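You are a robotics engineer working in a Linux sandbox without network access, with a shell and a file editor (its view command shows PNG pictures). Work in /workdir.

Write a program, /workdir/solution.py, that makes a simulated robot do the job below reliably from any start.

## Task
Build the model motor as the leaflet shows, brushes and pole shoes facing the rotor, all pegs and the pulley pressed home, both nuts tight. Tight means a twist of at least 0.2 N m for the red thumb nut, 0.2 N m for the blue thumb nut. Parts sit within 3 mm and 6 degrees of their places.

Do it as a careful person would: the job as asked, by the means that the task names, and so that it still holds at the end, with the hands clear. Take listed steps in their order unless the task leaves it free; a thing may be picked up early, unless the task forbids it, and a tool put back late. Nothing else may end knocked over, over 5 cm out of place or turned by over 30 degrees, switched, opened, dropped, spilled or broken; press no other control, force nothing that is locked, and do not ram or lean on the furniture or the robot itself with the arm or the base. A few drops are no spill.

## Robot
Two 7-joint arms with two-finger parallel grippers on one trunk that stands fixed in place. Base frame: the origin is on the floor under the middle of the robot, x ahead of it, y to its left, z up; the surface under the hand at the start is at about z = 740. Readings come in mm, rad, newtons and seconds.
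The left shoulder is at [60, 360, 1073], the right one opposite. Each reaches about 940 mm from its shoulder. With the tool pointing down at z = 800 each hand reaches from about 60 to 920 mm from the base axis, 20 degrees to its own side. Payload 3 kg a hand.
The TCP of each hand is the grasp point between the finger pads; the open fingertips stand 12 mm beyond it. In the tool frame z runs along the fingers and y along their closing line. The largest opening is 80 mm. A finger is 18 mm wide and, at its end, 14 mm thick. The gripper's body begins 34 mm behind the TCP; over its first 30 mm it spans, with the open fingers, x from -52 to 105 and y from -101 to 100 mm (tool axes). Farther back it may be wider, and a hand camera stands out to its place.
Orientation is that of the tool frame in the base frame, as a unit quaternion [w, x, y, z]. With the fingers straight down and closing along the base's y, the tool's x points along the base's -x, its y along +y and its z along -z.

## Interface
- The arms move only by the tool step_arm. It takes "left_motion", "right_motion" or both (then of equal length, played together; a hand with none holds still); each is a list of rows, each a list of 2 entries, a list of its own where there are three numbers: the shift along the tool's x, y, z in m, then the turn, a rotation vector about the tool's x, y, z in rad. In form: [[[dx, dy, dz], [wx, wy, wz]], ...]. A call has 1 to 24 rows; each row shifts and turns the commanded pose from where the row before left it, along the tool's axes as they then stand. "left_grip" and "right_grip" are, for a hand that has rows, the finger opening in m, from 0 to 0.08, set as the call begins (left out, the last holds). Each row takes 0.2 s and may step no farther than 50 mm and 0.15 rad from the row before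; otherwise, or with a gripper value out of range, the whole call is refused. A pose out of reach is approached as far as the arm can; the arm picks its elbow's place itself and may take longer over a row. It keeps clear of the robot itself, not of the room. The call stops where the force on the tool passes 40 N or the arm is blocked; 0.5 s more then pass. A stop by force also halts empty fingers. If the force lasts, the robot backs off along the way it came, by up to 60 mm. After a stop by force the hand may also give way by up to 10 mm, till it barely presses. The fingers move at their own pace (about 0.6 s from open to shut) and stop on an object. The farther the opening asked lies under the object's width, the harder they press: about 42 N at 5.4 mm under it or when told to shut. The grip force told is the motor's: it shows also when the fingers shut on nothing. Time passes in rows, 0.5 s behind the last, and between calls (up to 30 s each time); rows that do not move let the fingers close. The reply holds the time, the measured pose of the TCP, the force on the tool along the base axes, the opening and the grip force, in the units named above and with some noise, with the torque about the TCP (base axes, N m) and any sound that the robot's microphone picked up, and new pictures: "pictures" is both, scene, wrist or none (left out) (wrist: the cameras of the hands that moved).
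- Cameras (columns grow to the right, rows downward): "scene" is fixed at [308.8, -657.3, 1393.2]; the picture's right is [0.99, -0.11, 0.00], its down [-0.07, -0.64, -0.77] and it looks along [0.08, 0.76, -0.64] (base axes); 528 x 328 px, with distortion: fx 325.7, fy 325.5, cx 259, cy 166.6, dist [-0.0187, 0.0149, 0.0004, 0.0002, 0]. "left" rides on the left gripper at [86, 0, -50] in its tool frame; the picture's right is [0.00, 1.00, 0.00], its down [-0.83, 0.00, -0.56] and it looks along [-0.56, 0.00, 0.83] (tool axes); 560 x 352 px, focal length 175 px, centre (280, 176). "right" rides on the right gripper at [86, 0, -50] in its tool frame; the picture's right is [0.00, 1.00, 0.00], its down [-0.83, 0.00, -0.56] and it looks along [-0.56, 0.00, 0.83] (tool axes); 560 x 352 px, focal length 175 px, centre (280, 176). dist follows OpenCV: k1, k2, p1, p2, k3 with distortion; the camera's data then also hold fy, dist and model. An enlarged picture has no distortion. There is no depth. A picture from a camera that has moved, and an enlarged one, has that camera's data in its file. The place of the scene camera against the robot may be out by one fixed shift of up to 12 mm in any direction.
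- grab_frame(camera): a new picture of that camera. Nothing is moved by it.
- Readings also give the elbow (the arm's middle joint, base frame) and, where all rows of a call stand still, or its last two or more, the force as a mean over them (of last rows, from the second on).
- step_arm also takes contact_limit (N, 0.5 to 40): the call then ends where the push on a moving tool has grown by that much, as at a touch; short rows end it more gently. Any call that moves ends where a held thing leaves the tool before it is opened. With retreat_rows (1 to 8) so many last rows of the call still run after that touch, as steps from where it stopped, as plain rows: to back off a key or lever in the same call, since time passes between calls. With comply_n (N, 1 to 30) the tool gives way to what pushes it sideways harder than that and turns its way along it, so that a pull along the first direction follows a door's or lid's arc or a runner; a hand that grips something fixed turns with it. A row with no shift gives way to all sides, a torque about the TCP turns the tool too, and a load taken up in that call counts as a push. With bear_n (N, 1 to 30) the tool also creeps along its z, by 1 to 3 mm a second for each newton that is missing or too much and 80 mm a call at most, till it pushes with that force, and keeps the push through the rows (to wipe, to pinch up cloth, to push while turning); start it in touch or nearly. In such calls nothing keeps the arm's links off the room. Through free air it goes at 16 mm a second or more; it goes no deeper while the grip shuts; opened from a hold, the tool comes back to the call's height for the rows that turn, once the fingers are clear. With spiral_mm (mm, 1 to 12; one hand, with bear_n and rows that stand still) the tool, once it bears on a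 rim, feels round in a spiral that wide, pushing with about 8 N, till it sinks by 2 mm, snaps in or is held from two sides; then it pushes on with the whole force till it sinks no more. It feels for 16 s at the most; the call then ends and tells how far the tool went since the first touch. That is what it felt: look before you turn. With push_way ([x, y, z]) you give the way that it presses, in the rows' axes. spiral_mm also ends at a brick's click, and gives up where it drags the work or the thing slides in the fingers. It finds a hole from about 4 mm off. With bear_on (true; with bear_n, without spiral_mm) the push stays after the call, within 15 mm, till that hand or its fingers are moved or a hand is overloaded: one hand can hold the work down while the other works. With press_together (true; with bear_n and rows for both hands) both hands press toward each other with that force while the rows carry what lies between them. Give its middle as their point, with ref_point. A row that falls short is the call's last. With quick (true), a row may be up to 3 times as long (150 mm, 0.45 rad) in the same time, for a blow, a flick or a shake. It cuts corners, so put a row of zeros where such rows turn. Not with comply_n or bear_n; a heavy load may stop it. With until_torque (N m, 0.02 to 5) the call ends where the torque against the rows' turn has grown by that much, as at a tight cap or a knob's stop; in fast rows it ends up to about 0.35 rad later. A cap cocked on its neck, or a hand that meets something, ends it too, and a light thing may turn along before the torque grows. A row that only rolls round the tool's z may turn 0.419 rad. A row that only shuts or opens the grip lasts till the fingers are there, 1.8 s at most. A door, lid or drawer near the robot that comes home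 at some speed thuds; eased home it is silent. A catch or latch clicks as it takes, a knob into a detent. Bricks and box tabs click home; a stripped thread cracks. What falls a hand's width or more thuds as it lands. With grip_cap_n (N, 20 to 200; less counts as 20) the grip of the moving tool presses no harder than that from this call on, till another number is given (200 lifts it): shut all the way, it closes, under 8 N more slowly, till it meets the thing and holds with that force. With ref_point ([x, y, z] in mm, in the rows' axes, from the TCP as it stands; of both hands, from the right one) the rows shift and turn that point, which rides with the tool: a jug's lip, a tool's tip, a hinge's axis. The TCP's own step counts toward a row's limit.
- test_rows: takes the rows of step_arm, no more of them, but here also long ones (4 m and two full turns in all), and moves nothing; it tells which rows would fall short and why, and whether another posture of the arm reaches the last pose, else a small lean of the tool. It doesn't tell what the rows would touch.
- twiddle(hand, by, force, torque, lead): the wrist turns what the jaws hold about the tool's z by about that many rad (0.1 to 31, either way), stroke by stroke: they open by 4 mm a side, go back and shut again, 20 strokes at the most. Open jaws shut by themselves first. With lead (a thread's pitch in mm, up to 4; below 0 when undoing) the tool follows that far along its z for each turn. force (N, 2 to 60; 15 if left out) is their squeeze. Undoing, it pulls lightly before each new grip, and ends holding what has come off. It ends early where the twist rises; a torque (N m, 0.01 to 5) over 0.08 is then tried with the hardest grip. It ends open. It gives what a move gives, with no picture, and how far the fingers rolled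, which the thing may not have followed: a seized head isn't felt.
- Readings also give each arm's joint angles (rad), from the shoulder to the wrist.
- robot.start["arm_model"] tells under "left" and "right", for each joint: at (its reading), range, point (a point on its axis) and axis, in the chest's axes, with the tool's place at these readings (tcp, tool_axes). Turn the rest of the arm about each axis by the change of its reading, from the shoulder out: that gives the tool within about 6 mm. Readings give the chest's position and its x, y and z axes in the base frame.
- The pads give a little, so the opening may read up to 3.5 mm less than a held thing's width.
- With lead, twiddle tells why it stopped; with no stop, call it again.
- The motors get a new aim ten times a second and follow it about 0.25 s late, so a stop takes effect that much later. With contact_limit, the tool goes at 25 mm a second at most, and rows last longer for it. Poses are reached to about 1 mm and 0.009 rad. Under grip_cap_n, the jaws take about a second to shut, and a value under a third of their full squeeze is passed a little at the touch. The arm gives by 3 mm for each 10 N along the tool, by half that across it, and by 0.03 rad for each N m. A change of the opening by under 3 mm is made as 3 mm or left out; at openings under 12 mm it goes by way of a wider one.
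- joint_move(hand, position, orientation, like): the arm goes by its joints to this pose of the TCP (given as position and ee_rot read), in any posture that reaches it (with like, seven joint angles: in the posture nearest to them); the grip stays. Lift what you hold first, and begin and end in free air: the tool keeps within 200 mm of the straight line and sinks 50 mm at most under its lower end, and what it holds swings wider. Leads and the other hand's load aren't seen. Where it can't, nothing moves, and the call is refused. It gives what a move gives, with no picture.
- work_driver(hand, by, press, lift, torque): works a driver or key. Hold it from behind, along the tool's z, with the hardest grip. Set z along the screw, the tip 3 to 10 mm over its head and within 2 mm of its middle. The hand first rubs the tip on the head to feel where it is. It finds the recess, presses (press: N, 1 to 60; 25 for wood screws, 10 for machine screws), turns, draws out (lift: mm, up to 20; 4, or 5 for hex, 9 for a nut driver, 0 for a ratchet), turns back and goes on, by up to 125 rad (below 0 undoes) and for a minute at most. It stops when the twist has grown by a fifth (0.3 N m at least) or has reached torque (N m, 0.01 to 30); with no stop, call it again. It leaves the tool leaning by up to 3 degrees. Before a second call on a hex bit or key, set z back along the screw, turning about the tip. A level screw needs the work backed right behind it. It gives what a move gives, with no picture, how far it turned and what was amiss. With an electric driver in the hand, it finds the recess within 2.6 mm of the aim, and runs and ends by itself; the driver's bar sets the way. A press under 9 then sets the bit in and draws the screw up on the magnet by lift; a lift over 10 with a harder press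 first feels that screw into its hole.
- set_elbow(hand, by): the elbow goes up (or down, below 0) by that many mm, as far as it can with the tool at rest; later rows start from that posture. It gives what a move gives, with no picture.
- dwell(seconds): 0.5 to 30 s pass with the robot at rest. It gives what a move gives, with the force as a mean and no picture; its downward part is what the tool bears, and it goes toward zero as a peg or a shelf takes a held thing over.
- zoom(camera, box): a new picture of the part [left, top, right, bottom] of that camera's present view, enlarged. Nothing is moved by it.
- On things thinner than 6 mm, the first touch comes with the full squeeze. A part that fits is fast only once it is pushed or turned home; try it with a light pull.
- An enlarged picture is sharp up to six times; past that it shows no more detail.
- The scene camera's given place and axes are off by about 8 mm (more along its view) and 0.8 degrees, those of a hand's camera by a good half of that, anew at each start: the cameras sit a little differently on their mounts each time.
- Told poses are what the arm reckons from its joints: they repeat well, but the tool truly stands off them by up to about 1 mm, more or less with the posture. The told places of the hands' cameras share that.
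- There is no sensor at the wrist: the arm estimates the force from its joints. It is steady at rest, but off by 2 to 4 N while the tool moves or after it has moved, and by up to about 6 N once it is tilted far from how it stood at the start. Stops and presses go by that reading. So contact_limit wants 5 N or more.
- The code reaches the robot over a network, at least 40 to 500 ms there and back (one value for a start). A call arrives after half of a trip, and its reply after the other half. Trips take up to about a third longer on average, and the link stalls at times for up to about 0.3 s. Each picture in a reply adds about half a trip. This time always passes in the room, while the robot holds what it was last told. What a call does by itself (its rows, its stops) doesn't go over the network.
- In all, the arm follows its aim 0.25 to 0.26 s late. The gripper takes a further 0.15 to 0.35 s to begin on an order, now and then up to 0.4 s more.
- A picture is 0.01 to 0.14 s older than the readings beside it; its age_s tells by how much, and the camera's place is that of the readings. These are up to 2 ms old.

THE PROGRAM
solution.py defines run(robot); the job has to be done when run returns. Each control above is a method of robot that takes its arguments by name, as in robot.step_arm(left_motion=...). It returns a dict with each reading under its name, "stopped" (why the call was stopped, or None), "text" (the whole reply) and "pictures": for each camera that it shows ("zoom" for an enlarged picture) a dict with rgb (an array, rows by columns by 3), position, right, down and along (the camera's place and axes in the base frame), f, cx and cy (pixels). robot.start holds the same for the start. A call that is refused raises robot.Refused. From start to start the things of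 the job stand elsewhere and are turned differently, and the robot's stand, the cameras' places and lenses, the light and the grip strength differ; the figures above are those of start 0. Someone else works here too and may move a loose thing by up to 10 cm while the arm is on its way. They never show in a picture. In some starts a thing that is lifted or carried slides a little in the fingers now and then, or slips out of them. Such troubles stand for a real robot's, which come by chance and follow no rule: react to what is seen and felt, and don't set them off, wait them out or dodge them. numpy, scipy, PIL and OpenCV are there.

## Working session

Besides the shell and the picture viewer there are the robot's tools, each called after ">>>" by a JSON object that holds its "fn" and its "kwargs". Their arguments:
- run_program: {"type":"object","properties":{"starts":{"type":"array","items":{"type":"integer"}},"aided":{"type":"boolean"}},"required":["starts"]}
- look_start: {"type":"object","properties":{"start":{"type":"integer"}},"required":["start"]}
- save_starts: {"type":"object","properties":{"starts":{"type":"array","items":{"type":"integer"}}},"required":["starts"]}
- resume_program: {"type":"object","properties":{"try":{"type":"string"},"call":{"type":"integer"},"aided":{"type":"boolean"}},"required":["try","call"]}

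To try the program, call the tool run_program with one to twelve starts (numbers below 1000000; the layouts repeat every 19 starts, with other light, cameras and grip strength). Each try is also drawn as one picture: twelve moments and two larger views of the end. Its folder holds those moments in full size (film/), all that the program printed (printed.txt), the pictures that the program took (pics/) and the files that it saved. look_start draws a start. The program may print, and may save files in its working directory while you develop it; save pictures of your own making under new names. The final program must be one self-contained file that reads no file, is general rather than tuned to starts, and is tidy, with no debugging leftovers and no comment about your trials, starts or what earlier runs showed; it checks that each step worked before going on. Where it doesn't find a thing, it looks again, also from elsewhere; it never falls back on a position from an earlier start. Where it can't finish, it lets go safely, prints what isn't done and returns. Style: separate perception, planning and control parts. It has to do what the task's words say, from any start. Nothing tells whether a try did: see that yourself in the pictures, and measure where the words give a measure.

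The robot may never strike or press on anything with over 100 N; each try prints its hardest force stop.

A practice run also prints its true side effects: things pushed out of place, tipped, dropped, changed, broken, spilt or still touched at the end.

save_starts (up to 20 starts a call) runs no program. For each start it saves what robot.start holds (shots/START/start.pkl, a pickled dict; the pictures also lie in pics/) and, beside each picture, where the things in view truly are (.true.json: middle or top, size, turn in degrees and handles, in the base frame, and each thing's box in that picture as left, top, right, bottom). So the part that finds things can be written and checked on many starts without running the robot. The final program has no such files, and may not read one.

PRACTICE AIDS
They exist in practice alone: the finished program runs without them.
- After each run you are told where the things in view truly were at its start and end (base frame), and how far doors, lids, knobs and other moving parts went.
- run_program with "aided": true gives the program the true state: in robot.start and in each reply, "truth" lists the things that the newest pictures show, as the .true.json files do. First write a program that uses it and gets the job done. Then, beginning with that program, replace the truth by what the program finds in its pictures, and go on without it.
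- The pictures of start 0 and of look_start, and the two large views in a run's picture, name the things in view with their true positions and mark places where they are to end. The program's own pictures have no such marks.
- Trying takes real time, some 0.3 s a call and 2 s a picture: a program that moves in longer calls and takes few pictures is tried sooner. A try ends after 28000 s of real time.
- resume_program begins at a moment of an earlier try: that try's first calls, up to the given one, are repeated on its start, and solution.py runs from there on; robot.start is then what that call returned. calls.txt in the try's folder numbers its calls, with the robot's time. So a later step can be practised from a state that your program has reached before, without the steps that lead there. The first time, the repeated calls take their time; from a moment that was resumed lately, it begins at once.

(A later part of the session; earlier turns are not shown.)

>>> {"fn": "run_program", "kwargs": {"starts": [72,73,74,75,76,77,78,79,80,81]}}

```text
start 72: the program ran to its end; ended at 2003 s after 1091 calls; force stops 0; side effects: none; picture: runs/046_start72/film.png
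truly, at the start (base frame, mm): motor rotor middle [291.0, -112.0, 770.0], turned 174.0 degrees; field coil middle [357.0, 58.0, 753.0], turned -15.0 degrees; field coil middle [276.0, -254.0, 753.0], turned -101.0 degrees; steel bridge middle [323.0, 175.0, 745.0], turned -106.0 degrees; black bearing post middle [575.0, 14.0, 747.0], turned 179.0 degrees; white bearing post middle [563.0, -454.0, 747.0], turned 85.0 degrees; black bearing cap middle [344.0, 132.0, 747.0], turned 35.0 degrees; white bearing cap middle [479.0, -520.0, 747.0], turned -24.0 degrees; orange pulley middle [324.0, -485.0, 762.0], turned 162.0 degrees; yellow brush holder middle [270.0, 93.0, 747.0], turned 14.0 degrees; green brush holder middle [564.0, -101.0, 747.0], turned 1.0 degrees; red pole shoe middle [497.0, 147.0, 755.0], turned -105.0 degrees; blue pole shoe middle [590.0, -283.0, 753.0], turned -143.0 degrees; red thumb nut middle [439.0, 208.0, 747.0], turned 156.0 degrees; blue thumb nut middle [362.0, -366.0, 747.0], turned 157.0 degrees; motor parts holder middle [475.0, -355.0, 750.0], turned -90.0 degrees
truly, at the end (base frame, mm): motor rotor middle [450.0, -146.0, 798.0], turned 0.0 degrees; field coil middle [483.0, -157.0, 832.0], turned -27.0 degrees; field coil middle [418.0, -157.0, 832.0], turned 111.0 degrees; steel bridge middle [450.0, -157.0, 851.0], turned 88.0 degrees; black bearing post middle [450.0, -73.0, 775.0], turned 90.0 degrees; white bearing post middle [450.0, -205.0, 775.0], turned 90.0 degrees; black bearing cap middle [450.0, -73.0, 806.0], turned -90.0 degrees; white bearing cap middle [450.0, -205.0, 805.0], turned 90.0 degrees; orange pulley middle [450.0, -228.0, 798.0], turned 180.0 degrees; yellow brush holder middle [423.0, -109.0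, 779.0], turned -90.0 degrees; green brush holder middle [478.0, -109.0, 779.0], turned -90.0 degrees; red pole shoe middle [421.0, -157.0, 807.0], turned -90.0 degrees; blue pole shoe middle [479.0, -157.0, 807.0], turned -90.0 degrees; red thumb nut middle [417.0, -157.0, 863.0], turned 123.0 degrees; blue thumb nut middle [483.0, -157.0, 863.0], turned 131.0 degrees; pocket meter middle [435.0, -690.0, 748.0], turned -85.0 degrees
422 the pulley has to be taken afresh
456 the pulley has to be taken afresh
470 the pulley has slipped out of the right hand
1091 the motor is built

start 73: the program ran to its end; ended at 1573 s after 919 calls; force stops 1, the hardest at 40 N; side effects: none; picture: runs/046_start73/film.png
truly, at the start (base frame, mm): motor rotor middle [465.0, -61.0, 770.0], turned 179.0 degrees; field coil middle [487.0, 157.0, 753.0], turned 46.0 degrees; field coil middle [429.0, -215.0, 753.0], turned 100.0 degrees; steel bridge middle [561.0, 255.0, 745.0], turned 72.0 degrees; black bearing post middle [641.0, 22.0, 751.0], turned -90.0 degrees; white bearing post middle [484.0, -305.0, 747.0], turned 149.0 degrees; black bearing cap middle [575.0, 233.0, 756.0], turned -108.0 degrees; white bearing cap middle [634.0, -414.0, 747.0], turned -164.0 degrees; orange pulley middle [500.0, -435.0, 762.0], turned 156.0 degrees; yellow brush holder middle [689.0, -47.0, 747.0], turned -92.0 degrees; green brush holder middle [573.0, -229.0, 747.0], turned -86.0 degrees; red pole shoe middle [754.0, -25.0, 755.0], turned 149.0 degrees; blue pole shoe middle [729.0, -390.0, 753.0], turned -61.0 degrees; red thumb nut middle [746.0, 132.0, 747.0], turned -85.0 degrees; blue thumb nut middle [480.0, -503.0, 747.0], turned 175.0 degrees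; motor parts holder middle [625.0, 106.0, 750.0], turned -90.0 degrees
truly, at the end (base frame, mm): motor rotor middle [600.0, -97.0, 798.0], turned -180.0 degrees; field coil middle [568.0, -109.0, 832.0], turned -8.0 degrees; field coil middle [633.0, -108.0, 832.0], turned 58.0 degrees; steel bridge middle [601.0, -108.0, 851.0], turned 90.0 degrees; black bearing post middle [600.0, -24.0, 775.0], turned -90.0 degrees; white bearing post middle [601.0, -156.0, 775.0], turned 90.0 degrees; black bearing cap middle [600.0, -24.0, 806.0], turned -90.0 degrees; white bearing cap middle [601.0, -156.0, 805.0], turned 90.0 degrees; orange pulley middle [601.0, -180.0, 798.0], turned -180.0 degrees; yellow brush holder middle [573.0, -60.0, 779.0], turned -90.0 degrees; green brush holder middle [629.0, -60.0, 779.0], turned -90.0 degrees; red pole shoe middle [572.0, -108.0, 807.0], turned -90.0 degrees; blue pole shoe middle [629.0, -108.0, 807.0], turned -90.0 degrees; red thumb nut middle [568.0, -108.0, 863.0], turned -107.0 degrees; blue thumb nut middle [633.0, -108.0, 863.0], turned 160.0 degrees; pocket meter middle [585.0, -640.0, 748.0], turned -85.0 degrees
572 the red pole shoe is not where it was seen
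919 the motor is built

start 74: the program ran to its end; ended at 1555 s after 878 calls; force stops 0; side effects: none; picture: runs/046_start74/film.png
truly, at the start (base frame, mm): motor rotor middle [326.0, -134.0, 770.0], turned 178.0 degrees; field coil middle [340.0, 258.0, 753.0], turned -143.0 degrees; field coil middle [412.0, -363.0, 753.0], turned 174.0 degrees; steel bridge middle [462.0, 165.0, 745.0], turned 51.0 degrees; black bearing post middle [636.0, 113.0, 747.0], turned -167.0 degrees; white bearing post middle [331.0, -320.0, 747.0], turned -53.0 degrees; black bearing cap middle [393.0, -28.0, 747.0], turned -121.0 degrees; white bearing cap middle [304.0, -424.0, 747.0], turned -155.0 degrees; orange pulley middle [403.0, -461.0, 762.0], turned -157.0 degrees; yellow brush holder middle [616.0, -142.0, 747.0], turned 125.0 degrees; green brush holder middle [546.0, -475.0, 747.0], turned -64.0 degrees; red pole shoe middle [336.0, 36.0, 755.0], turned 66.0 degrees; blue pole shoe middle [617.0, -57.0, 753.0], turned 31.0 degrees; red thumb nut middle [354.0, 109.0, 747.0], turned 117.0 degrees; blue thumb nut middle [641.0, -336.0, 747.0], turned -119.0 degrees; motor parts holder middle [525.0, 55.0, 750.0], turned -90.0 degrees
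truly, at the end (base frame, mm): motor rotor middle [500.0, -147.0, 798.0], turned -180.0 degrees; field coil middle [533.0, -158.0, 832.0], turned 23.0 degrees; field coil middle [468.0, -158.0, 832.0], turned 170.0 degrees; steel bridge middle [500.0, -158.0, 851.0], turned 90.0 degrees; black bearing post middle [500.0, -74.0, 775.0], turned 90.0 degrees; white bearing post middle [501.0, -206.0, 775.0], turned -90.0 degrees; black bearing cap middle [500.0, -74.0, 806.0], turned -90.0 degrees; white bearing cap middle [501.0, -206.0, 806.0], turned 90.0 degrees; orange pulley middle [501.0, -230.0, 798.0], turned -180.0 degrees; yellow brush holder middle [473.0, -110.0, 779.0], turned -90.0 degrees; green brush holder middle [528.0, -110.0, 779.0], turned -90.0 degrees; red pole shoe middle [472.0, -158.0, 807.0], turned -90.0 degrees; blue pole shoe middle [529.0, -158.0, 807.0], turned -90.0 degrees; red thumb nut middle [468.0, -158.0, 863.0], turned 98.0 degrees; blue thumb nut middle [533.0, -158.0, 863.0], turned -145.0 degrees; pocket meter middle [485.0, -690.0, 748.0], turned -85.0 degrees
387 the pulley has to be taken afresh
878 the motor is built

start 75: the program ran to its end; ended at 1653 s after 860 calls; force stops 0; side effects: none; picture: runs/046_start75/film.png
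truly, at the start (base frame, mm): motor rotor middle [349.0, 50.0, 770.0], turned 170.0 degrees; field coil middle [358.0, 277.0, 753.0], turned -68.0 degrees; field coil middle [624.0, -309.0, 753.0], turned -74.0 degrees; steel bridge middle [570.0, 478.0, 745.0], turned 68.0 degrees; black bearing post middle [360.0, 410.0, 747.0], turned 154.0 degrees; white bearing post middle [363.0, -311.0, 747.0], turned -148.0 degrees; black bearing cap middle [597.0, -7.0, 747.0], turned -138.0 degrees; white bearing cap middle [613.0, 87.0, 747.0], turned 61.0 degrees; orange pulley middle [367.0, -139.0, 762.0], turned 162.0 degrees; yellow brush holder middle [694.0, 309.0, 747.0], turned -74.0 degrees; green brush holder middle [315.0, -236.0, 747.0], turned 11.0 degrees; red pole shoe middle [440.0, 355.0, 755.0], turned -177.0 degrees; blue pole shoe middle [633.0, -138.0, 753.0], turned 175.0 degrees; red thumb nut middle [335.0, 212.0, 747.0], turned 94.0 degrees; blue thumb nut middle [405.0, -217.0, 747.0], turned -73.0 degrees; motor parts holder middle [525.0, -155.0, 750.0], turned -90.0 degrees
truly, at the end (base frame, mm): motor rotor middle [500.0, 53.0, 798.0], turned -180.0 degrees; field coil middle [468.0, 42.0, 832.0], turned 126.0 degrees; field coil middle [533.0, 42.0, 832.0], turned -125.0 degrees; steel bridge middle [501.0, 42.0, 851.0], turned 90.0 degrees; black bearing post middle [500.0, 126.0, 775.0], turned -90.0 degrees; white bearing post middle [500.0, -6.0, 775.0], turned 90.0 degrees; black bearing cap middle [500.0, 126.0, 806.0], turned -90.0 degrees; white bearing cap middle [500.0, -6.0, 806.0], turned 90.0 degrees; orange pulley middle [501.0, -30.0, 798.0], turned 180.0 degrees; yellow brush holder middle [473.0, 90.0, 779.0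], turned -90.0 degrees; green brush holder middle [528.0, 90.0, 779.0], turned -90.0 degrees; red pole shoe middle [471.0, 42.0, 807.0], turned -90.0 degrees; blue pole shoe middle [529.0, 42.0, 806.0], turned -90.0 degrees; red thumb nut middle [467.0, 42.0, 863.0], turned -109.0 degrees; blue thumb nut middle [533.0, 42.0, 863.0], turned 142.0 degrees; yellow patch lead middle [426.0, 654.0, 742.0]
truly, parts that move: teal kit box front wall turns from 90 (shut) to 0 (open) degrees: -0 at the start, -0 to -0 on the way, -0 at the end
171 the white post has moved
860 the motor is built

start 76: the program ran to its end; ended at 1706 s after 920 calls; force stops 1, the hardest at 40 N; side effects: none; picture: runs/046_start76/film.png
truly, at the start (base frame, mm): motor rotor middle [383.0, 22.0, 770.0], turned -179.0 degrees; field coil middle [411.0, 184.0, 753.0], turned -107.0 degrees; field coil middle [334.0, -107.0, 753.0], turned 161.0 degrees; steel bridge middle [667.0, 113.0, 745.0], turned -175.0 degrees; black bearing post middle [372.0, 328.0, 747.0], turned 15.0 degrees; white bearing post middle [344.0, -222.0, 747.0], turned 105.0 degrees; black bearing cap middle [308.0, 90.0, 747.0], turned 36.0 degrees; white bearing cap middle [416.0, -135.0, 747.0], turned -151.0 degrees; orange pulley middle [450.0, -249.0, 762.0], turned -173.0 degrees; yellow brush holder middle [475.0, 409.0, 747.0], turned 35.0 degrees; green brush holder middle [302.0, -34.0, 747.0], turned -156.0 degrees; red pole shoe middle [639.0, -42.0, 755.0], turned 118.0 degrees; blue pole shoe middle [600.0, 28.0, 753.0], turned 161.0 degrees; red thumb nut middle [347.0, 161.0, 747.0], turned -115.0 degrees; blue thumb nut middle [467.0, -314.0, 747.0], turned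 -96.0 degrees; motor base middle [500.0, 50.0, 751.0], turned -90.0 degrees
truly, at the end (base frame, mm): motor rotor middle [500.0, 53.0, 798.0], turned 180.0 degrees; field coil middle [468.0, 42.0, 832.0], turned 60.0 degrees; field coil middle [533.0, 42.0, 832.0], turned -66.0 degrees; steel bridge middle [501.0, 43.0, 851.0], turned 90.0 degrees; black bearing post middle [500.0, 126.0, 775.0], turned 90.0 degrees; white bearing post middle [501.0, -6.0, 775.0], turned -90.0 degrees; black bearing cap middle [500.0, 126.0, 806.0], turned -90.0 degrees; white bearing cap middle [501.0, -6.0, 806.0], turned 90.0 degrees; orange pulley middle [500.0, -30.0, 798.0], turned 0.0 degrees; yellow brush holder middle [473.0, 90.0, 779.0], turned -90.0 degrees; green brush holder middle [529.0, 90.0, 780.0], turned -90.0 degrees; red pole shoe middle [472.0, 42.0, 807.0], turned -90.0 degrees; blue pole shoe middle [529.0, 42.0, 807.0], turned -90.0 degrees; red thumb nut middle [468.0, 42.0, 863.0], turned 69.0 degrees; blue thumb nut middle [533.0, 42.0, 863.0], turned -103.0 degrees; yellow patch lead middle [426.0, 654.0, 742.0]
truly, parts that move: teal kit box front wall turns from 90 (shut) to 0 (open) degrees: -0 at the start, -0 to -0 on the way, -0 at the end
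148 no hand can take the bridge
582 the red pole shoe has slipped out of the right hand
920 the motor is built

start 77: the program ran to its end; ended at 1590 s after 867 calls; force stops 2, the hardest at 40 N; side effects: none; picture: runs/046_start77/film.png
truly, at the start (base frame, mm): motor rotor middle [339.0, 73.0, 770.0], turned -179.0 degrees; field coil middle [383.0, 305.0, 753.0], turned 84.0 degrees; field coil middle [466.0, -359.0, 753.0], turned -63.0 degrees; steel bridge middle [455.0, 365.0, 745.0], turned -86.0 degrees; black bearing post middle [558.0, 403.0, 747.0], turned 138.0 degrees; white bearing post middle [639.0, -37.0, 747.0], turned -66.0 degrees; black bearing cap middle [471.0, 390.0, 754.0], turned 94.0 degrees; white bearing cap middle [355.0, -96.0, 747.0], turned 4.0 degrees; orange pulley middle [475.0, -278.0, 762.0], turned 150.0 degrees; yellow brush holder middle [371.0, 490.0, 747.0], turned 6.0 degrees; green brush holder middle [380.0, -203.0, 747.0], turned 142.0 degrees; red pole shoe middle [637.0, 269.0, 755.0], turned -25.0 degrees; blue pole shoe middle [608.0, 116.0, 753.0], turned 30.0 degrees; red thumb nut middle [408.0, 219.0, 747.0], turned 114.0 degrees; blue thumb nut middle [335.0, -177.0, 747.0], turned 151.0 degrees; motor base middle [500.0, 50.0, 751.0], turned -90.0 degrees
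truly, at the end (base frame, mm): motor rotor middle [501.0, 52.0, 798.0], turned -180.0 degrees; field coil middle [468.0, 41.0, 832.0], turned -165.0 degrees; field coil middle [533.0, 41.0, 832.0], turned -100.0 degrees; steel bridge middle [501.0, 41.0, 851.0], turned -90.0 degrees; black bearing post middle [500.0, 125.0, 775.0], turned 90.0 degrees; white bearing post middle [501.0, -7.0, 775.0], turned -90.0 degrees; black bearing cap middle [500.0, 125.0, 806.0], turned -90.0 degrees; white bearing cap middle [501.0, -7.0, 806.0], turned 90.0 degrees; orange pulley middle [501.0, -30.0, 798.0], turned -180.0 degrees; yellow brush holder middle [473.0, 89.0, 779.0], turned -90.0 degrees; green brush holder middle [528.0, 89.0, 779.0], turned -90.0 degrees; red pole shoe middle [472.0, 41.0, 807.0], turned -90.0 degrees; blue pole shoe middle [529.0, 41.0, 807.0], turned -90.0 degrees; red thumb nut middle [468.0, 41.0, 863.0], turned 106.0 degrees; blue thumb nut middle [533.0, 41.0, 863.0], turned 30.0 degrees; yellow patch lead middle [426.0, 654.0, 742.0]
truly, parts that move: teal kit box front wall turns from 90 (shut) to 0 (open) degrees: -0 at the start, -0 to -0 on the way, -0 at the end
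664 the second coil has slipped out of the left hand
867 the motor is built

start 78: the program ran to its end; ended at 1808 s after 943 calls; force stops 0; side effects: none; picture: runs/046_start78/film.png
truly, at the start (base frame, mm): motor rotor middle [288.0, -28.0, 770.0], turned -174.0 degrees; field coil middle [332.0, 151.0, 753.0], turned -85.0 degrees; field coil middle [361.0, -193.0, 753.0], turned -153.0 degrees; steel bridge middle [448.0, 294.0, 745.0], turned -14.0 degrees; black bearing post middle [585.0, 39.0, 747.0], turned 130.0 degrees; white bearing post middle [589.0, -199.0, 747.0], turned 8.0 degrees; black bearing cap middle [472.0, 280.0, 754.0], turned 3.0 degrees; white bearing cap middle [294.0, -317.0, 747.0], turned 108.0 degrees; orange pulley middle [514.0, -417.0, 762.0], turned 148.0 degrees; yellow brush holder middle [410.0, 89.0, 747.0], turned 76.0 degrees; green brush holder middle [248.0, -256.0, 747.0], turned 164.0 degrees; red pole shoe middle [314.0, 247.0, 755.0], turned 3.0 degrees; blue pole shoe middle [449.0, -335.0, 753.0], turned -91.0 degrees; red thumb nut middle [598.0, 140.0, 747.0], turned -141.0 degrees; blue thumb nut middle [572.0, -128.0, 747.0], turned -104.0 degrees; motor leaflet middle [746.0, -4.0, 873.0], turned -88.0 degrees
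truly, at the end (base frame, mm): motor rotor middle [449.0, -48.0, 798.0], turned -180.0 degrees; field coil middle [482.0, -59.0, 832.0], turned -120.0 degrees; field coil middle [417.0, -60.0, 832.0], turned 159.0 degrees; steel bridge middle [450.0, -59.0, 851.0], turned -89.0 degrees; black bearing post middle [449.0, 25.0, 775.0], turned -90.0 degrees; white bearing post middle [450.0, -107.0, 775.0], turned -90.0 degrees; black bearing cap middle [449.0, 25.0, 806.0], turned -90.0 degrees; white bearing cap middle [450.0, -107.0, 806.0], turned 90.0 degrees; orange pulley middle [450.0, -131.0, 798.0], turned -180.0 degrees; yellow brush holder middle [421.0, -11.0, 779.0], turned -90.0 degrees; green brush holder middle [478.0, -11.0, 780.0], turned -90.0 degrees; red pole shoe middle [421.0, -59.0, 807.0], turned -90.0 degrees; blue pole shoe middle [478.0, -59.0, 807.0], turned -90.0 degrees; red thumb nut middle [417.0, -59.0, 863.0], turned -156.0 degrees; blue thumb nut middle [482.0, -59.0, 863.0], turned 99.0 degrees; pocket meter middle [435.0, -590.0, 748.0], turned -85.0 degrees
603 the red pole shoe has slipped out of the right hand
943 the motor is built

start 79: the program ran to its end; ended at 1606 s after 850 calls; force stops 0; side effects: none; picture: runs/046_start79/film.png
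truly, at the start (base frame, mm): motor rotor middle [367.0, 6.0, 770.0], turned 177.0 degrees; field coil middle [354.0, 154.0, 753.0], turned -178.0 degrees; field coil middle [378.0, -143.0, 753.0], turned 79.0 degrees; steel bridge middle [521.0, 333.0, 745.0], turned 120.0 degrees; black bearing post middle [670.0, 290.0, 747.0], turned 121.0 degrees; white bearing post middle [578.0, -306.0, 747.0], turned 67.0 degrees; black bearing cap middle [482.0, 341.0, 753.0], turned 120.0 degrees; white bearing cap middle [366.0, -309.0, 747.0], turned -48.0 degrees; orange pulley middle [457.0, -341.0, 762.0], turned -173.0 degrees; yellow brush holder middle [383.0, 240.0, 747.0], turned 34.0 degrees; green brush holder middle [407.0, -233.0, 747.0], turned 83.0 degrees; red pole shoe middle [640.0, -87.0, 755.0], turned -52.0 degrees; blue pole shoe middle [628.0, -192.0, 753.0], turned 161.0 degrees; red thumb nut middle [639.0, 120.0, 747.0], turned -156.0 degrees; blue thumb nut middle [460.0, -403.0, 747.0], turned -4.0 degrees; motor leaflet middle [786.0, 1.0, 873.0], turned -90.0 degrees
truly, at the end (base frame, mm): motor rotor middle [501.0, 3.0, 798.0], turned -180.0 degrees; field coil middle [533.0, -8.0, 832.0], turned 30.0 degrees; field coil middle [468.0, -8.0, 832.0], turned -71.0 degrees; steel bridge middle [501.0, -9.0, 851.0], turned 90.0 degrees; black bearing post middle [500.0, 76.0, 775.0], turned -90.0 degrees; white bearing post middle [501.0, -56.0, 775.0], turned 90.0 degrees; black bearing cap middle [500.0, 76.0, 806.0], turned -90.0 degrees; white bearing cap middle [501.0, -56.0, 806.0], turned 90.0 degrees; orange pulley middle [501.0, -80.0, 798.0], turned -180.0 degrees; yellow brush holder middle [472.0, 40.0, 779.0], turned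 -90.0 degrees; green brush holder middle [529.0, 40.0, 779.0], turned -90.0 degrees; red pole shoe middle [471.0, -8.0, 806.0], turned -90.0 degrees; blue pole shoe middle [529.0, -8.0, 806.0], turned -90.0 degrees; red thumb nut middle [467.0, -8.0, 863.0], turned -169.0 degrees; blue thumb nut middle [533.0, -8.0, 863.0], turned -35.0 degrees; yellow patch lead middle [426.0, 604.0, 742.0]
850 the motor is built

start 80: the program ran to its end; ended at 1841 s after 1050 calls; force stops 0; side effects: none; picture: runs/046_start80/film.png
truly, at the start (base frame, mm): motor rotor middle [340.0, -127.0, 770.0], turned -176.0 degrees; field coil middle [278.0, 4.0, 753.0], turned 162.0 degrees; field coil middle [355.0, -310.0, 753.0], turned 88.0 degrees; steel bridge middle [509.0, -25.0, 745.0], turned -87.0 degrees; black bearing post middle [310.0, 154.0, 747.0], turned -143.0 degrees; white bearing post middle [580.0, -534.0, 747.0], turned 131.0 degrees; black bearing cap middle [581.0, 122.0, 747.0], turned -177.0 degrees; white bearing cap middle [377.0, -546.0, 747.0], turned 84.0 degrees; orange pulley middle [395.0, -470.0, 762.0], turned -175.0 degrees; yellow brush holder middle [601.0, -26.0, 747.0], turned -143.0 degrees; green brush holder middle [292.0, -378.0, 747.0], turned -10.0 degrees; red pole shoe middle [503.0, 249.0, 755.0], turned 57.0 degrees; blue pole shoe middle [554.0, -82.0, 755.0], turned -16.0 degrees; red thumb nut middle [274.0, -90.0, 747.0], turned 2.0 degrees; blue thumb nut middle [619.0, -354.0, 747.0], turned 67.0 degrees; motor parts holder middle [475.0, -355.0, 750.0], turned -90.0 degrees
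truly, at the end (base frame, mm): motor rotor middle [450.0, -145.0, 798.0], turned 180.0 degrees; field coil middle [483.0, -156.0, 832.0], turned -164.0 degrees; field coil middle [418.0, -156.0, 832.0], turned -124.0 degrees; steel bridge middle [451.0, -156.0, 851.0], turned -90.0 degrees; black bearing post middle [450.0, -72.0, 775.0], turned 90.0 degrees; white bearing post middle [450.0, -204.0, 775.0], turned -90.0 degrees; black bearing cap middle [450.0, -72.0, 806.0], turned 90.0 degrees; white bearing cap middle [450.0, -204.0, 805.0], turned 90.0 degrees; orange pulley middle [450.0, -228.0, 798.0], turned 178.0 degrees; yellow brush holder middle [423.0, -108.0, 779.0], turned -90.0 degrees; green brush holder middle [478.0, -108.0, 779.0], turned -90.0 degrees; red pole shoe middle [421.0, -156.0, 807.0], turned -90.0 degrees; blue pole shoe middle [479.0, -156.0, 806.0], turned -90.0 degrees; red thumb nut middle [417.0, -156.0, 863.0], turned -56.0 degrees; blue thumb nut middle [483.0, -156.0, 863.0], turned 40.0 degrees; pocket meter middle [435.0, -690.0, 748.0], turned -85.0 degrees
truly, parts that move: teal kit box inner wall turns from 90 (shut) to 0 (open) degrees: 0 at the start, 0 to 0 on the way, 0 at the end
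476 the pulley has to be taken afresh
619 the left hand does not see the green brush holder
806 the second coil has slipped out of the left hand
1050 the motor is built

start 81: the program ran to its end; ended at 1493 s after 855 calls; force stops 0; side effects: none; picture: runs/046_start81/film.png
truly, at the start (base frame, mm): motor rotor middle [409.0, 34.0, 770.0], turned -174.0 degrees; field coil middle [460.0, 227.0, 753.0], turned -59.0 degrees; field coil middle [394.0, -99.0, 753.0], turned -115.0 degrees; steel bridge middle [428.0, 364.0, 745.0], turned -118.0 degrees; black bearing post middle [378.0, 183.0, 747.0], turned 27.0 degrees; white bearing post middle [711.0, 15.0, 747.0], turned -170.0 degrees; black bearing cap middle [430.0, 329.0, 752.0], turned -118.0 degrees; white bearing cap middle [752.0, -227.0, 747.0], turned 106.0 degrees; orange pulley middle [454.0, -169.0, 762.0], turned 154.0 degrees; yellow brush holder middle [650.0, 356.0, 747.0], turned -100.0 degrees; green brush holder middle [695.0, -223.0, 747.0], turned -54.0 degrees; red pole shoe middle [690.0, 207.0, 755.0], turned 11.0 degrees; blue pole shoe middle [565.0, -341.0, 753.0], turned 1.0 degrees; red thumb nut middle [544.0, 378.0, 747.0], turned 12.0 degrees; blue thumb nut middle [373.0, -228.0, 747.0], turned 41.0 degrees; rotor rest middle [409.0, 31.0, 756.0], turned -84.0 degrees
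truly, at the end (base frame, mm): motor rotor middle [550.0, 53.0, 798.0], turned 180.0 degrees; field coil middle [583.0, 41.0, 832.0], turned 165.0 degrees; field coil middle [518.0, 42.0, 832.0], turned 60.0 degrees; steel bridge middle [551.0, 42.0, 851.0], turned -90.0 degrees; black bearing post middle [550.0, 126.0, 775.0], turned 90.0 degrees; white bearing post middle [550.0, -6.0, 775.0], turned 90.0 degrees; black bearing cap middle [550.0, 126.0, 806.0], turned -90.0 degrees; white bearing cap middle [550.0, -6.0, 806.0], turned 90.0 degrees; orange pulley middle [550.0, -30.0, 798.0], turned 180.0 degrees; yellow brush holder middle [522.0, 90.0, 779.0], turned -90.0 degrees; green brush holder middle [578.0, 90.0, 779.0], turned -90.0 degrees; red pole shoe middle [521.0, 42.0, 807.0], turned -90.0 degrees; blue pole shoe middle [579.0, 42.0, 807.0], turned -90.0 degrees; red thumb nut middle [517.0, 42.0, 863.0], turned -12.0 degrees; blue thumb nut middle [583.0, 42.0, 863.0], turned -179.0 degrees; teal kit box right front ear middle [439.0, -624.0, 741.0], turned to -0.0 degrees (shut 90.0, open 0.0)
truly, parts that move: teal kit box right front ear turns from 90 (shut) to 0 (open) degrees: -0 at the start, -0 to -0 on the way, -0 at the end
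406 the yellow brush holder has moved
855 the motor is built
```

```bash
cd /workdir; for s in 72 73 74 75 76 77 78 79 80 81; do echo "-- $s: twist $(grep '  twist' runs/046_start$s/log.txt | awk '{print $2}' | tr '\n' ' ') | snaps $(grep -c 'heard: snap' runs/046_start$s/log.txt) | $(tail -1 runs/046_start$s/log.txt) | other sounds: $(grep -o 'heard: [a-z ,]*' runs/046_start$s/log.txt | grep -v 'snap *$' | sort | uniq -c | tr -s ' \n' ' ')"; grep '^!!' runs/046_start$s/log.txt | grep -v 'is built' | cut -c1-100; done; cat dev/cfg.txt; ls runs | tail -3
```

```text
-- 72: twist -0.08 0.03 0.41 0.01 0.03 0.5  | snaps 9 | == end 1091 187.22104975 | other sounds: 
!! the pulley has to be taken afresh
!! the pulley has to be taken afresh
!! the pulley has slipped out of the right hand
-- 73: twist -0.04 0.11 0.39 0.04 0.04 0.35  | snaps 9 | == end 919 251.109780241 | other sounds: 
!! the red pole shoe is not where it was seen
-- 74: twist -0.03 -0.04 0.38 -0.01 0.06 0.35  | snaps 9 | == end 878 159.193391218 | other sounds: 
!! the pulley has to be taken afresh
-- 75: twist 0.05 0.07 0.45 -0.03 -0.01 0.41  | snaps 9 | == end 860 168.338149611 | other sounds: 
!! the white post has moved
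-- 76: twist -0.01 -0.05 0.47 0.07 0.01 0.41  | snaps 9 | == end 920 185.377006347 | other sounds: 
!! no hand can take the bridge
!! the red pole shoe has slipped out of the right hand
-- 77: twist 0.08 0.03 0.49 0.08 0.06 0.39  | snaps 9 | == end 867 161.344914535 | other sounds: 
!! the second coil has slipped out of the left hand
-- 78: twist 0.09 0.06 0.49 0.01 0.01 0.54  | snaps 9 | == end 943 168.981923366 | other sounds: 
!! the red pole shoe has slipped out of the right hand
-- 79: twist 0.07 0.02 0.42 0.01 -0.02 0.39  | snaps 9 | == end 850 169.303003852 | other sounds: 
-- 80: twist -0.04 -0.01 0.36 -0.0 0.05 0.3  | snaps 9 | == end 1050 466.833979582 | other sounds: 
!! the pulley has to be taken afresh
!! the left hand does not see the green brush holder
!! the second coil has slipped out of the left hand
-- 81: twist 0.03 0.03 0.33 0.03 0.03 0.23  | snaps 9 | == end 855 167.577185695 | other sounds: 
!! the yellow brush holder has moved
dict()
046_start79
046_start80
046_start81
```

View /workdir/runs/046_start72/film.png

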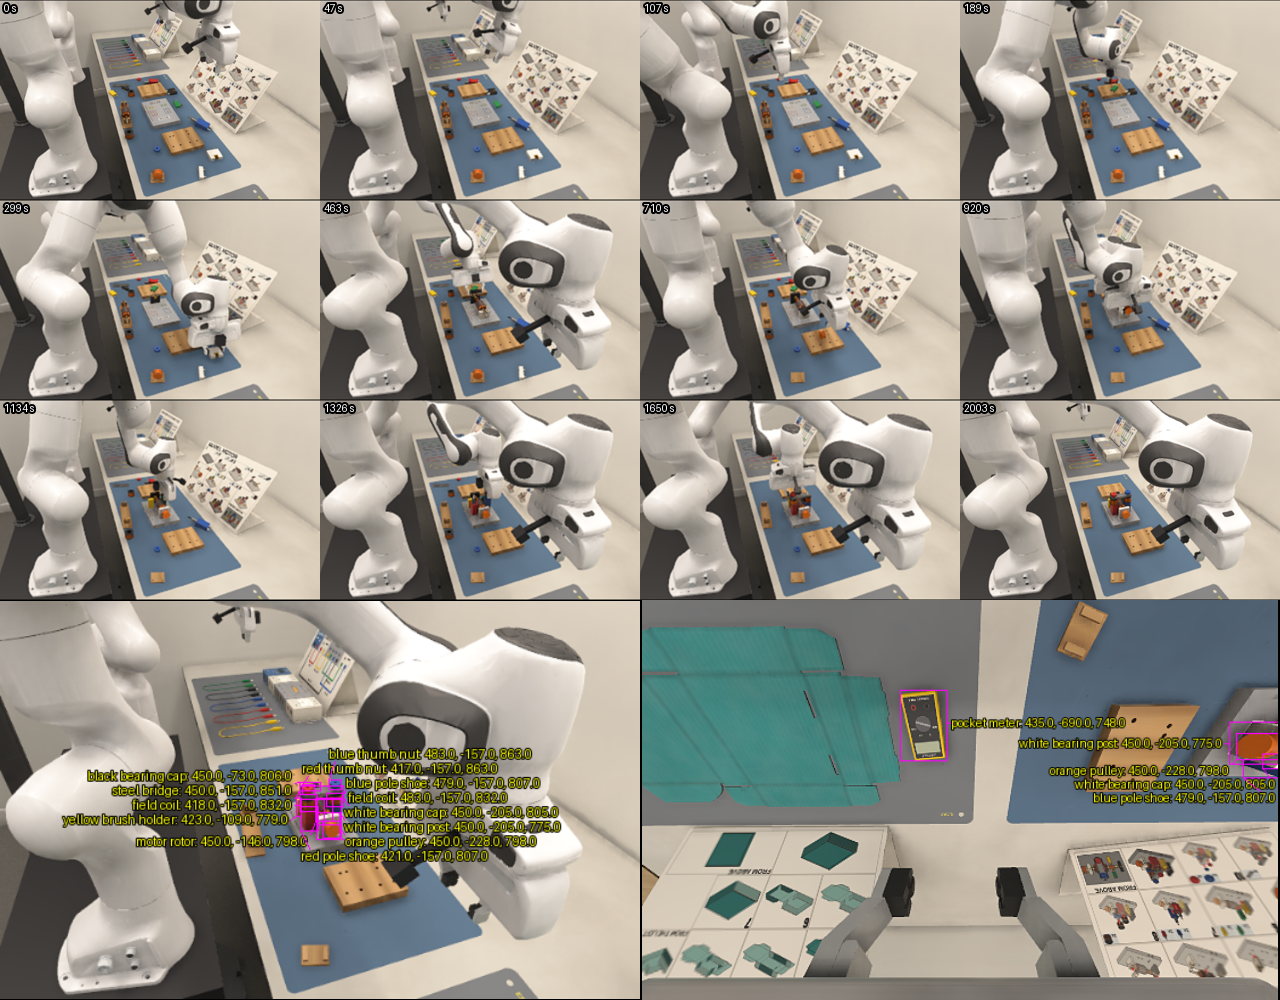

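```bash
cd /workdir; W=420 dev/lg 046_start81 '== 14 blue' | sed -n '/bear_n=5/,$p' | cut -c1-400 | head -42; echo; grep -h '  twist' runs/0{39,40,41,42,46}_*/log.txt | awk '$2>0.16{print $2}' | sort -n | tr '\n' ' '
```

```text
 816 1290.4 step r bear_n=5 push_way=[0.012, -0.004, 1.0] [583.3  41.8 875.6] F [-2.6 -0.6  5.2] w 25.1 
 817 1355.1 twid r by=31 force=15 torque=0.35 lead=1.0 [583.1  41.7 872.7] F [-1.6 -1.8 -0.5] w 40.3  fingers rolled: 17.279 strokes: 7
 818 1356.0 step r contact_limi=7.0 [583.2  41.7 871.7] F [-0.6 -1.9 -0.3] w 40.3 
 819 1357.2 step r right_grip=0.0 [583.   42.  871.7] F [-0.7 -1.3 -0.2] w 24.8 
 820 1358.0 step r  [583.   41.9 871.7] F [-1.5 -1.6  0.1] w 24.8 
 821 1358.8 step r  [583.1  41.9 871.7] F [-1.6 -1.5 -0.1] w 24.8 
 822 1359.6 step r  [583.2  41.8 871.7] F [-2.2 -0.4  0.3] w 24.8 
 823 1360.6 step r right_grip=0.034 [583.2  41.8 871.7] F [-2.5 -0.6  0.1] w 34.7 
 824 1361.5 step r  [583.2  41.8 871.7] F [-2.5 -0.7  0.1] w 34.7 
 825 1362.3 step r  [583.2  41.8 871.7] F [-2.5 -0.6  0. ] w 34.7 
 826 1363.1 step r  [583.2  41.8 871.7] F [-2.5 -0.7  0.2] w 34.7 
  twist 0.03 [ 0.29 -0.36  0.15]
 827 1363.9 step r contact_limi=7.0 [583.1  41.7 872.7] F [-1.6 -0.6  0.2] w 34.7 
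 828 1429.6 twid r by=31 force=28 torque=0.35 lead=0.01 [583.1  41.  871.4] F [ 0.5 -1.9 -0.4] w 38.8  fingers rolled: 15.533 strokes: 6
 829 1430.4 step r contact_limi=7.0 [583.5  41.9 872.3] F [ 1.3 -1.8 -0.8] w 38.8 
 830 1431.6 step r right_grip=0.0 [583.4  41.9 872.2] F [ 1.1 -1.9 -0.7] w 24.5 
 831 1432.4 step r  [583.3  42.  872.1] F [ 1.1 -2.9 -0.8] w 24.5 
 832 1433.3 step r  [583.3  42.  872.1] F [ 1.4 -2.6 -1.6] w 24.5 
 833 1434.1 step r  [583.3  42.  872.1] F [ 1.2 -1.8 -0.6] w 24.5 
 834 1435.3 step r right_grip=0.034 [583.3  42.  872.1] F [ 1.1 -1.6 -0.5] w 34.4 
 835 1436.2 step r  [583.3  42.  872.1] F [ 1.2 -1.7 -0.5] w 34.4 
 836 1437.0 step r  [583.3  42.  872.1] F [ 1.2 -1.7 -0.6] w 34.4 
 837 1437.8 step r  [583.3  42.  872.1] F [ 1.1 -1.8 -0.6] w 34.4 
  twist 0.03 [ 0.13 -0.1   0.11]
 838 1438.6 step r contact_limi=7.0 [583.2  41.9 873.2] F [ 1.8 -2.  -1.4] w 34.4 
 839 1475.7 twid r by=31 force=28 torque=0.35 lead=0.01 [583.3  41.4 872.7] F [-0.5  2.6 -0.7] w 38.8 the twist at the wrist rose to the torque asked for fingers rolled: 4.538 strokes: 4
 840 1476.5 step r contact_limi=7.0 [582.1  41.7 871.6] F [ 0.7  2.2 -0.7] w 38.8 
 841 1477.8 step r right_grip=0.0 [582.8  41.1 871.7] F [ 2.4 -0.2 -0.5] w 24.5 
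 842 1478.6 step r  [582.7  41.1 871.7] F [ 4.6  0.6 -0.6] w 24.5 
 843 1479.4 step r  [582.7  41.1 871.7] F [ 5.7 -0.1 -0.6] w 24.5 
 844 1480.2 step r  [582.7  41.1 871.7] F [ 5.2 -0.6 -1. ] w 24.5 
 845 1481.6 step r right_grip=0.034 [582.6  41.3 871.7] F [ 0.7  1.1 -0.7] w 34.4 
 846 1482.4 step r  [582.7  41.2 871.7] F [ 0.8  1.1 -0.6] w 34.4 
 847 1483.2 step r  [582.7  41.2 871.7] F [ 0.8  1.1 -0.7] w 34.4 
 848 1484.0 step r  [582.7  41.2 871.7] F [ 0.8  1.1 -0.7] w 34.4 
  twist 0.23 [-0.01 -0.01  0.13]
 849 1484.8 step r right_grip=0.034 [582.7  41.2 871.7] F [ 0.7  1.2 -0.7] w 34.4 
 850 1486.4 step r  [581.8  41.4 911.5] F [ 0.7  1.3 -2. ] w 34.4 
  seat 853 proud=-0.24 sup 0.63 0.57 base [ 0.1 -0.  -0.2][-0.  0. -0.] felt [-0.1 -0.1  1.7]
 854 1491.1 join r  [ 636.6 -349.5  975.4] F [ 0.5 -0.6 -1.4] w 34.4 
 855 1492.9 join r  [ 449.4 -639.1 1009.7] F [ 1.6 -0.7 -1.5] w 34.4 
!! the motor is built

0.17 0.17 0.2 0.23 0.24 0.28 0.3 0.32 0.33 0.33 0.33 0.33 0.34 0.34 0.34 0.35 0.35 0.35 0.35 0.35 0.35 0.35 0.36 0.36 0.36 0.36 0.36 0.36 0.37 0.37 0.38 0.38 0.39 0.39 0.39 0.39 0.39 0.39 0.39 0.4 0.4 0.4 0.4 0.4 0.4 0.4 0.4 0.4 0.4 0.41 0.41 0.41 0.41 0.41 0.41 0.41 0.41 0.41 0.41 0.42 0.42 0.43 0.44 0.44 0.45 0.45 0.46 0.46 0.47 0.47 0.49 0.49 0.5 0.5 0.5 0.54 0.59 
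```

```bash
cd /workdir; W=170 dev/lg 046_start80 '== 7 green' '== 8' | grep -v 'join' | head -40; grep -E '^  (picking|handover|laying|dragging|placing) ' runs/046_start80/log.txt | awk '{for(i=1;i<=NF;i++) if($i ~ /^[0-9]+s$/ && $i+0>15) print}' | cut -c1-120
```

```text
== 7 green brush holder call 590
  picking green brush holder 3s r w25.5 tcp[-10.   0.   8.] tilt0 str3.5 at[ 290. -368.  757.]
 591 886.7 step r  [ 418.6 -108.3  882.7] F [ 1.9 -0.9 -0.9] w 22.0 
 594 893.2 step r right_grip=0.034 [ 290.  -367.9  842.2] F [ 1.3 -0.5 -0.8] w 34.0 
  look 596 True sup 0.84/175 [-0.1 -0.5  0. ][ 0.5 -0.1  0.2]
 597 896.0 step r  [ 289.9 -368.1  797.8] F [ 1.1 -0.6 -1.7] w 34.0 
  look 599 True sup 0.85/168 [-0.1  0.2  0.3][ 0.3 -0.  -0.1]
 600 899.7 step r contact_limi=7.0 [ 290.9 -369.1  757.2] F [ 1.  -0.5 -0.6] w 34.0 
 601 900.9 step r right_grip=0.0 [ 291.  -368.9  757.2] F [ 1.2 -0.5 -0.4] w 25.2 
 602 902.3 step r contact_limi=16 [ 290.9 -368.9  769.6] F [ 1.  -0.3 -0.7] w 25.2 
 603 903.8 step r  [ 290.4 -369.1  802.2] F [ 0.6  0.2 -1. ] w 25.2 
  load 605 slid=False sup 0.75/93 [ 0.1  0.1 -0. ][-0.1 -0.4  0.3]
  placing green brush holder 0s None
  handover green brush holder 1s ['r w25.5 tcp[-10.  -0.   9.] tilt50 str0.0 at[451.   7. 899.]', 'l w13.5 tcp[ 0. -2. 47.] tilt50 str0.8 at[452.  41. 920.]']
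 606 907.2 step r  [ 290.9 -369.   867.5] F [ 1.6 -0.5 -0.7] w 25.2 
 611 914.3 step r  [451.2   7.6 899. ] F [ 2.1 -1.  -0.4] w 25.0 
  load 613 slid=False sup 0.48/93 [-0. -0. -0.][ 0.   0.2 -0. ]
 616 921.4 step l left_grip=0.022 [473.   90.  964.6] F [1.1 0.7 0.5] w 22.0 
  look 618 False sup 0.24/76 [ 0.  0. -0.][-0.  -0.1 -0.1]
 619 924.2 step l  [484.9 118.2 990.5] F [ 1.2 -0.8 -0.3] w 22.0 
!! the left hand does not see the green brush holder
  placing green brush holder 0s None
  handover green brush holder 1s ['r w25.5 tcp[-10.  -0.   9.] tilt50 str0.0 at[451.   7. 899.]', 'l w13.5 tcp[ 0. -2. 47.] tilt50 str0.8 at[452.  41. 920.]']
  load 622 slid=True sup 0.78/92 [0.7 0.1 0.2][-0.2  4.7 -0.1]
  placing green brush holder 0s None
  handover green brush holder 1s ['r w25.5 tcp[-10.  -0.   9.] tilt52 str0.0 at[451.   7. 900.]', 'l w13.5 tcp[ 0. -2. 47.] tilt52 str0.9 at[451.  41. 919.]']
  load 625 slid=False sup 0.78/92 [ 0.  0. -0.][-0. -0. -0.]
 627 932.1 step l left_grip=0.022 [471.7  92.3 961.9] F [ 1.3 -0.1 -0.3] w 22.0 
  look 629 True sup 0.71/98 [-0.1  0.5 -0.4][-0.1  0.2  0.1]
 630 935.5 step l contact_limi=7.0 [461.3  66.5 940.1] F [1.1 1.  0.6] w 22.0 
  look 632 True sup 0.78/78 [0.6 0.4 0.2][ 0.4 -0.2  0. ]
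 633 938.8 step l contact_limi=7.0 [452.5  41.2 918.8] F [1.4 0.7 0.6] w 22.0 
 634 940.0 step l left_grip=0.0 [452.6  41.4 918.8] F [1.3 0.8 0.6] w 13.2 
 635 941.5 step r right_grip=0.034 [451.3   6.8 899.9] F [ 2.9 -1.6  0.1] w 34.0 
 636 943.3 step r  [467.8 -37.1 936.7] F [ 1.8 -1.6 -1.3] w 34.0 
  load 638 slid=False sup 0.76/87 [-0.  -0.2 -0.2][ 0.2  0.1 -0.1]
  placing green brush holder 0s l w13.5 tcp[-0. -3. 47.] tilt15 str0.0 at[ 486. -108.  809.]
 643 954.2 step l  [ 486.4 -108.1  869.1] F [0.3 0.1 2.4] w 13.2 
  load 645 slid=False sup 0.83/87 [-0.  -0.1 -0.3][-0.   0.4 -0. ]
  motor 646 True sup 0.76/562 [ 0.1 -0.6 -0. ][ 0.   0.1 -0.1] [ 450.33 -145.84  762.27]
  dragging bridge 170s None
  dragging bridge 114s None
```

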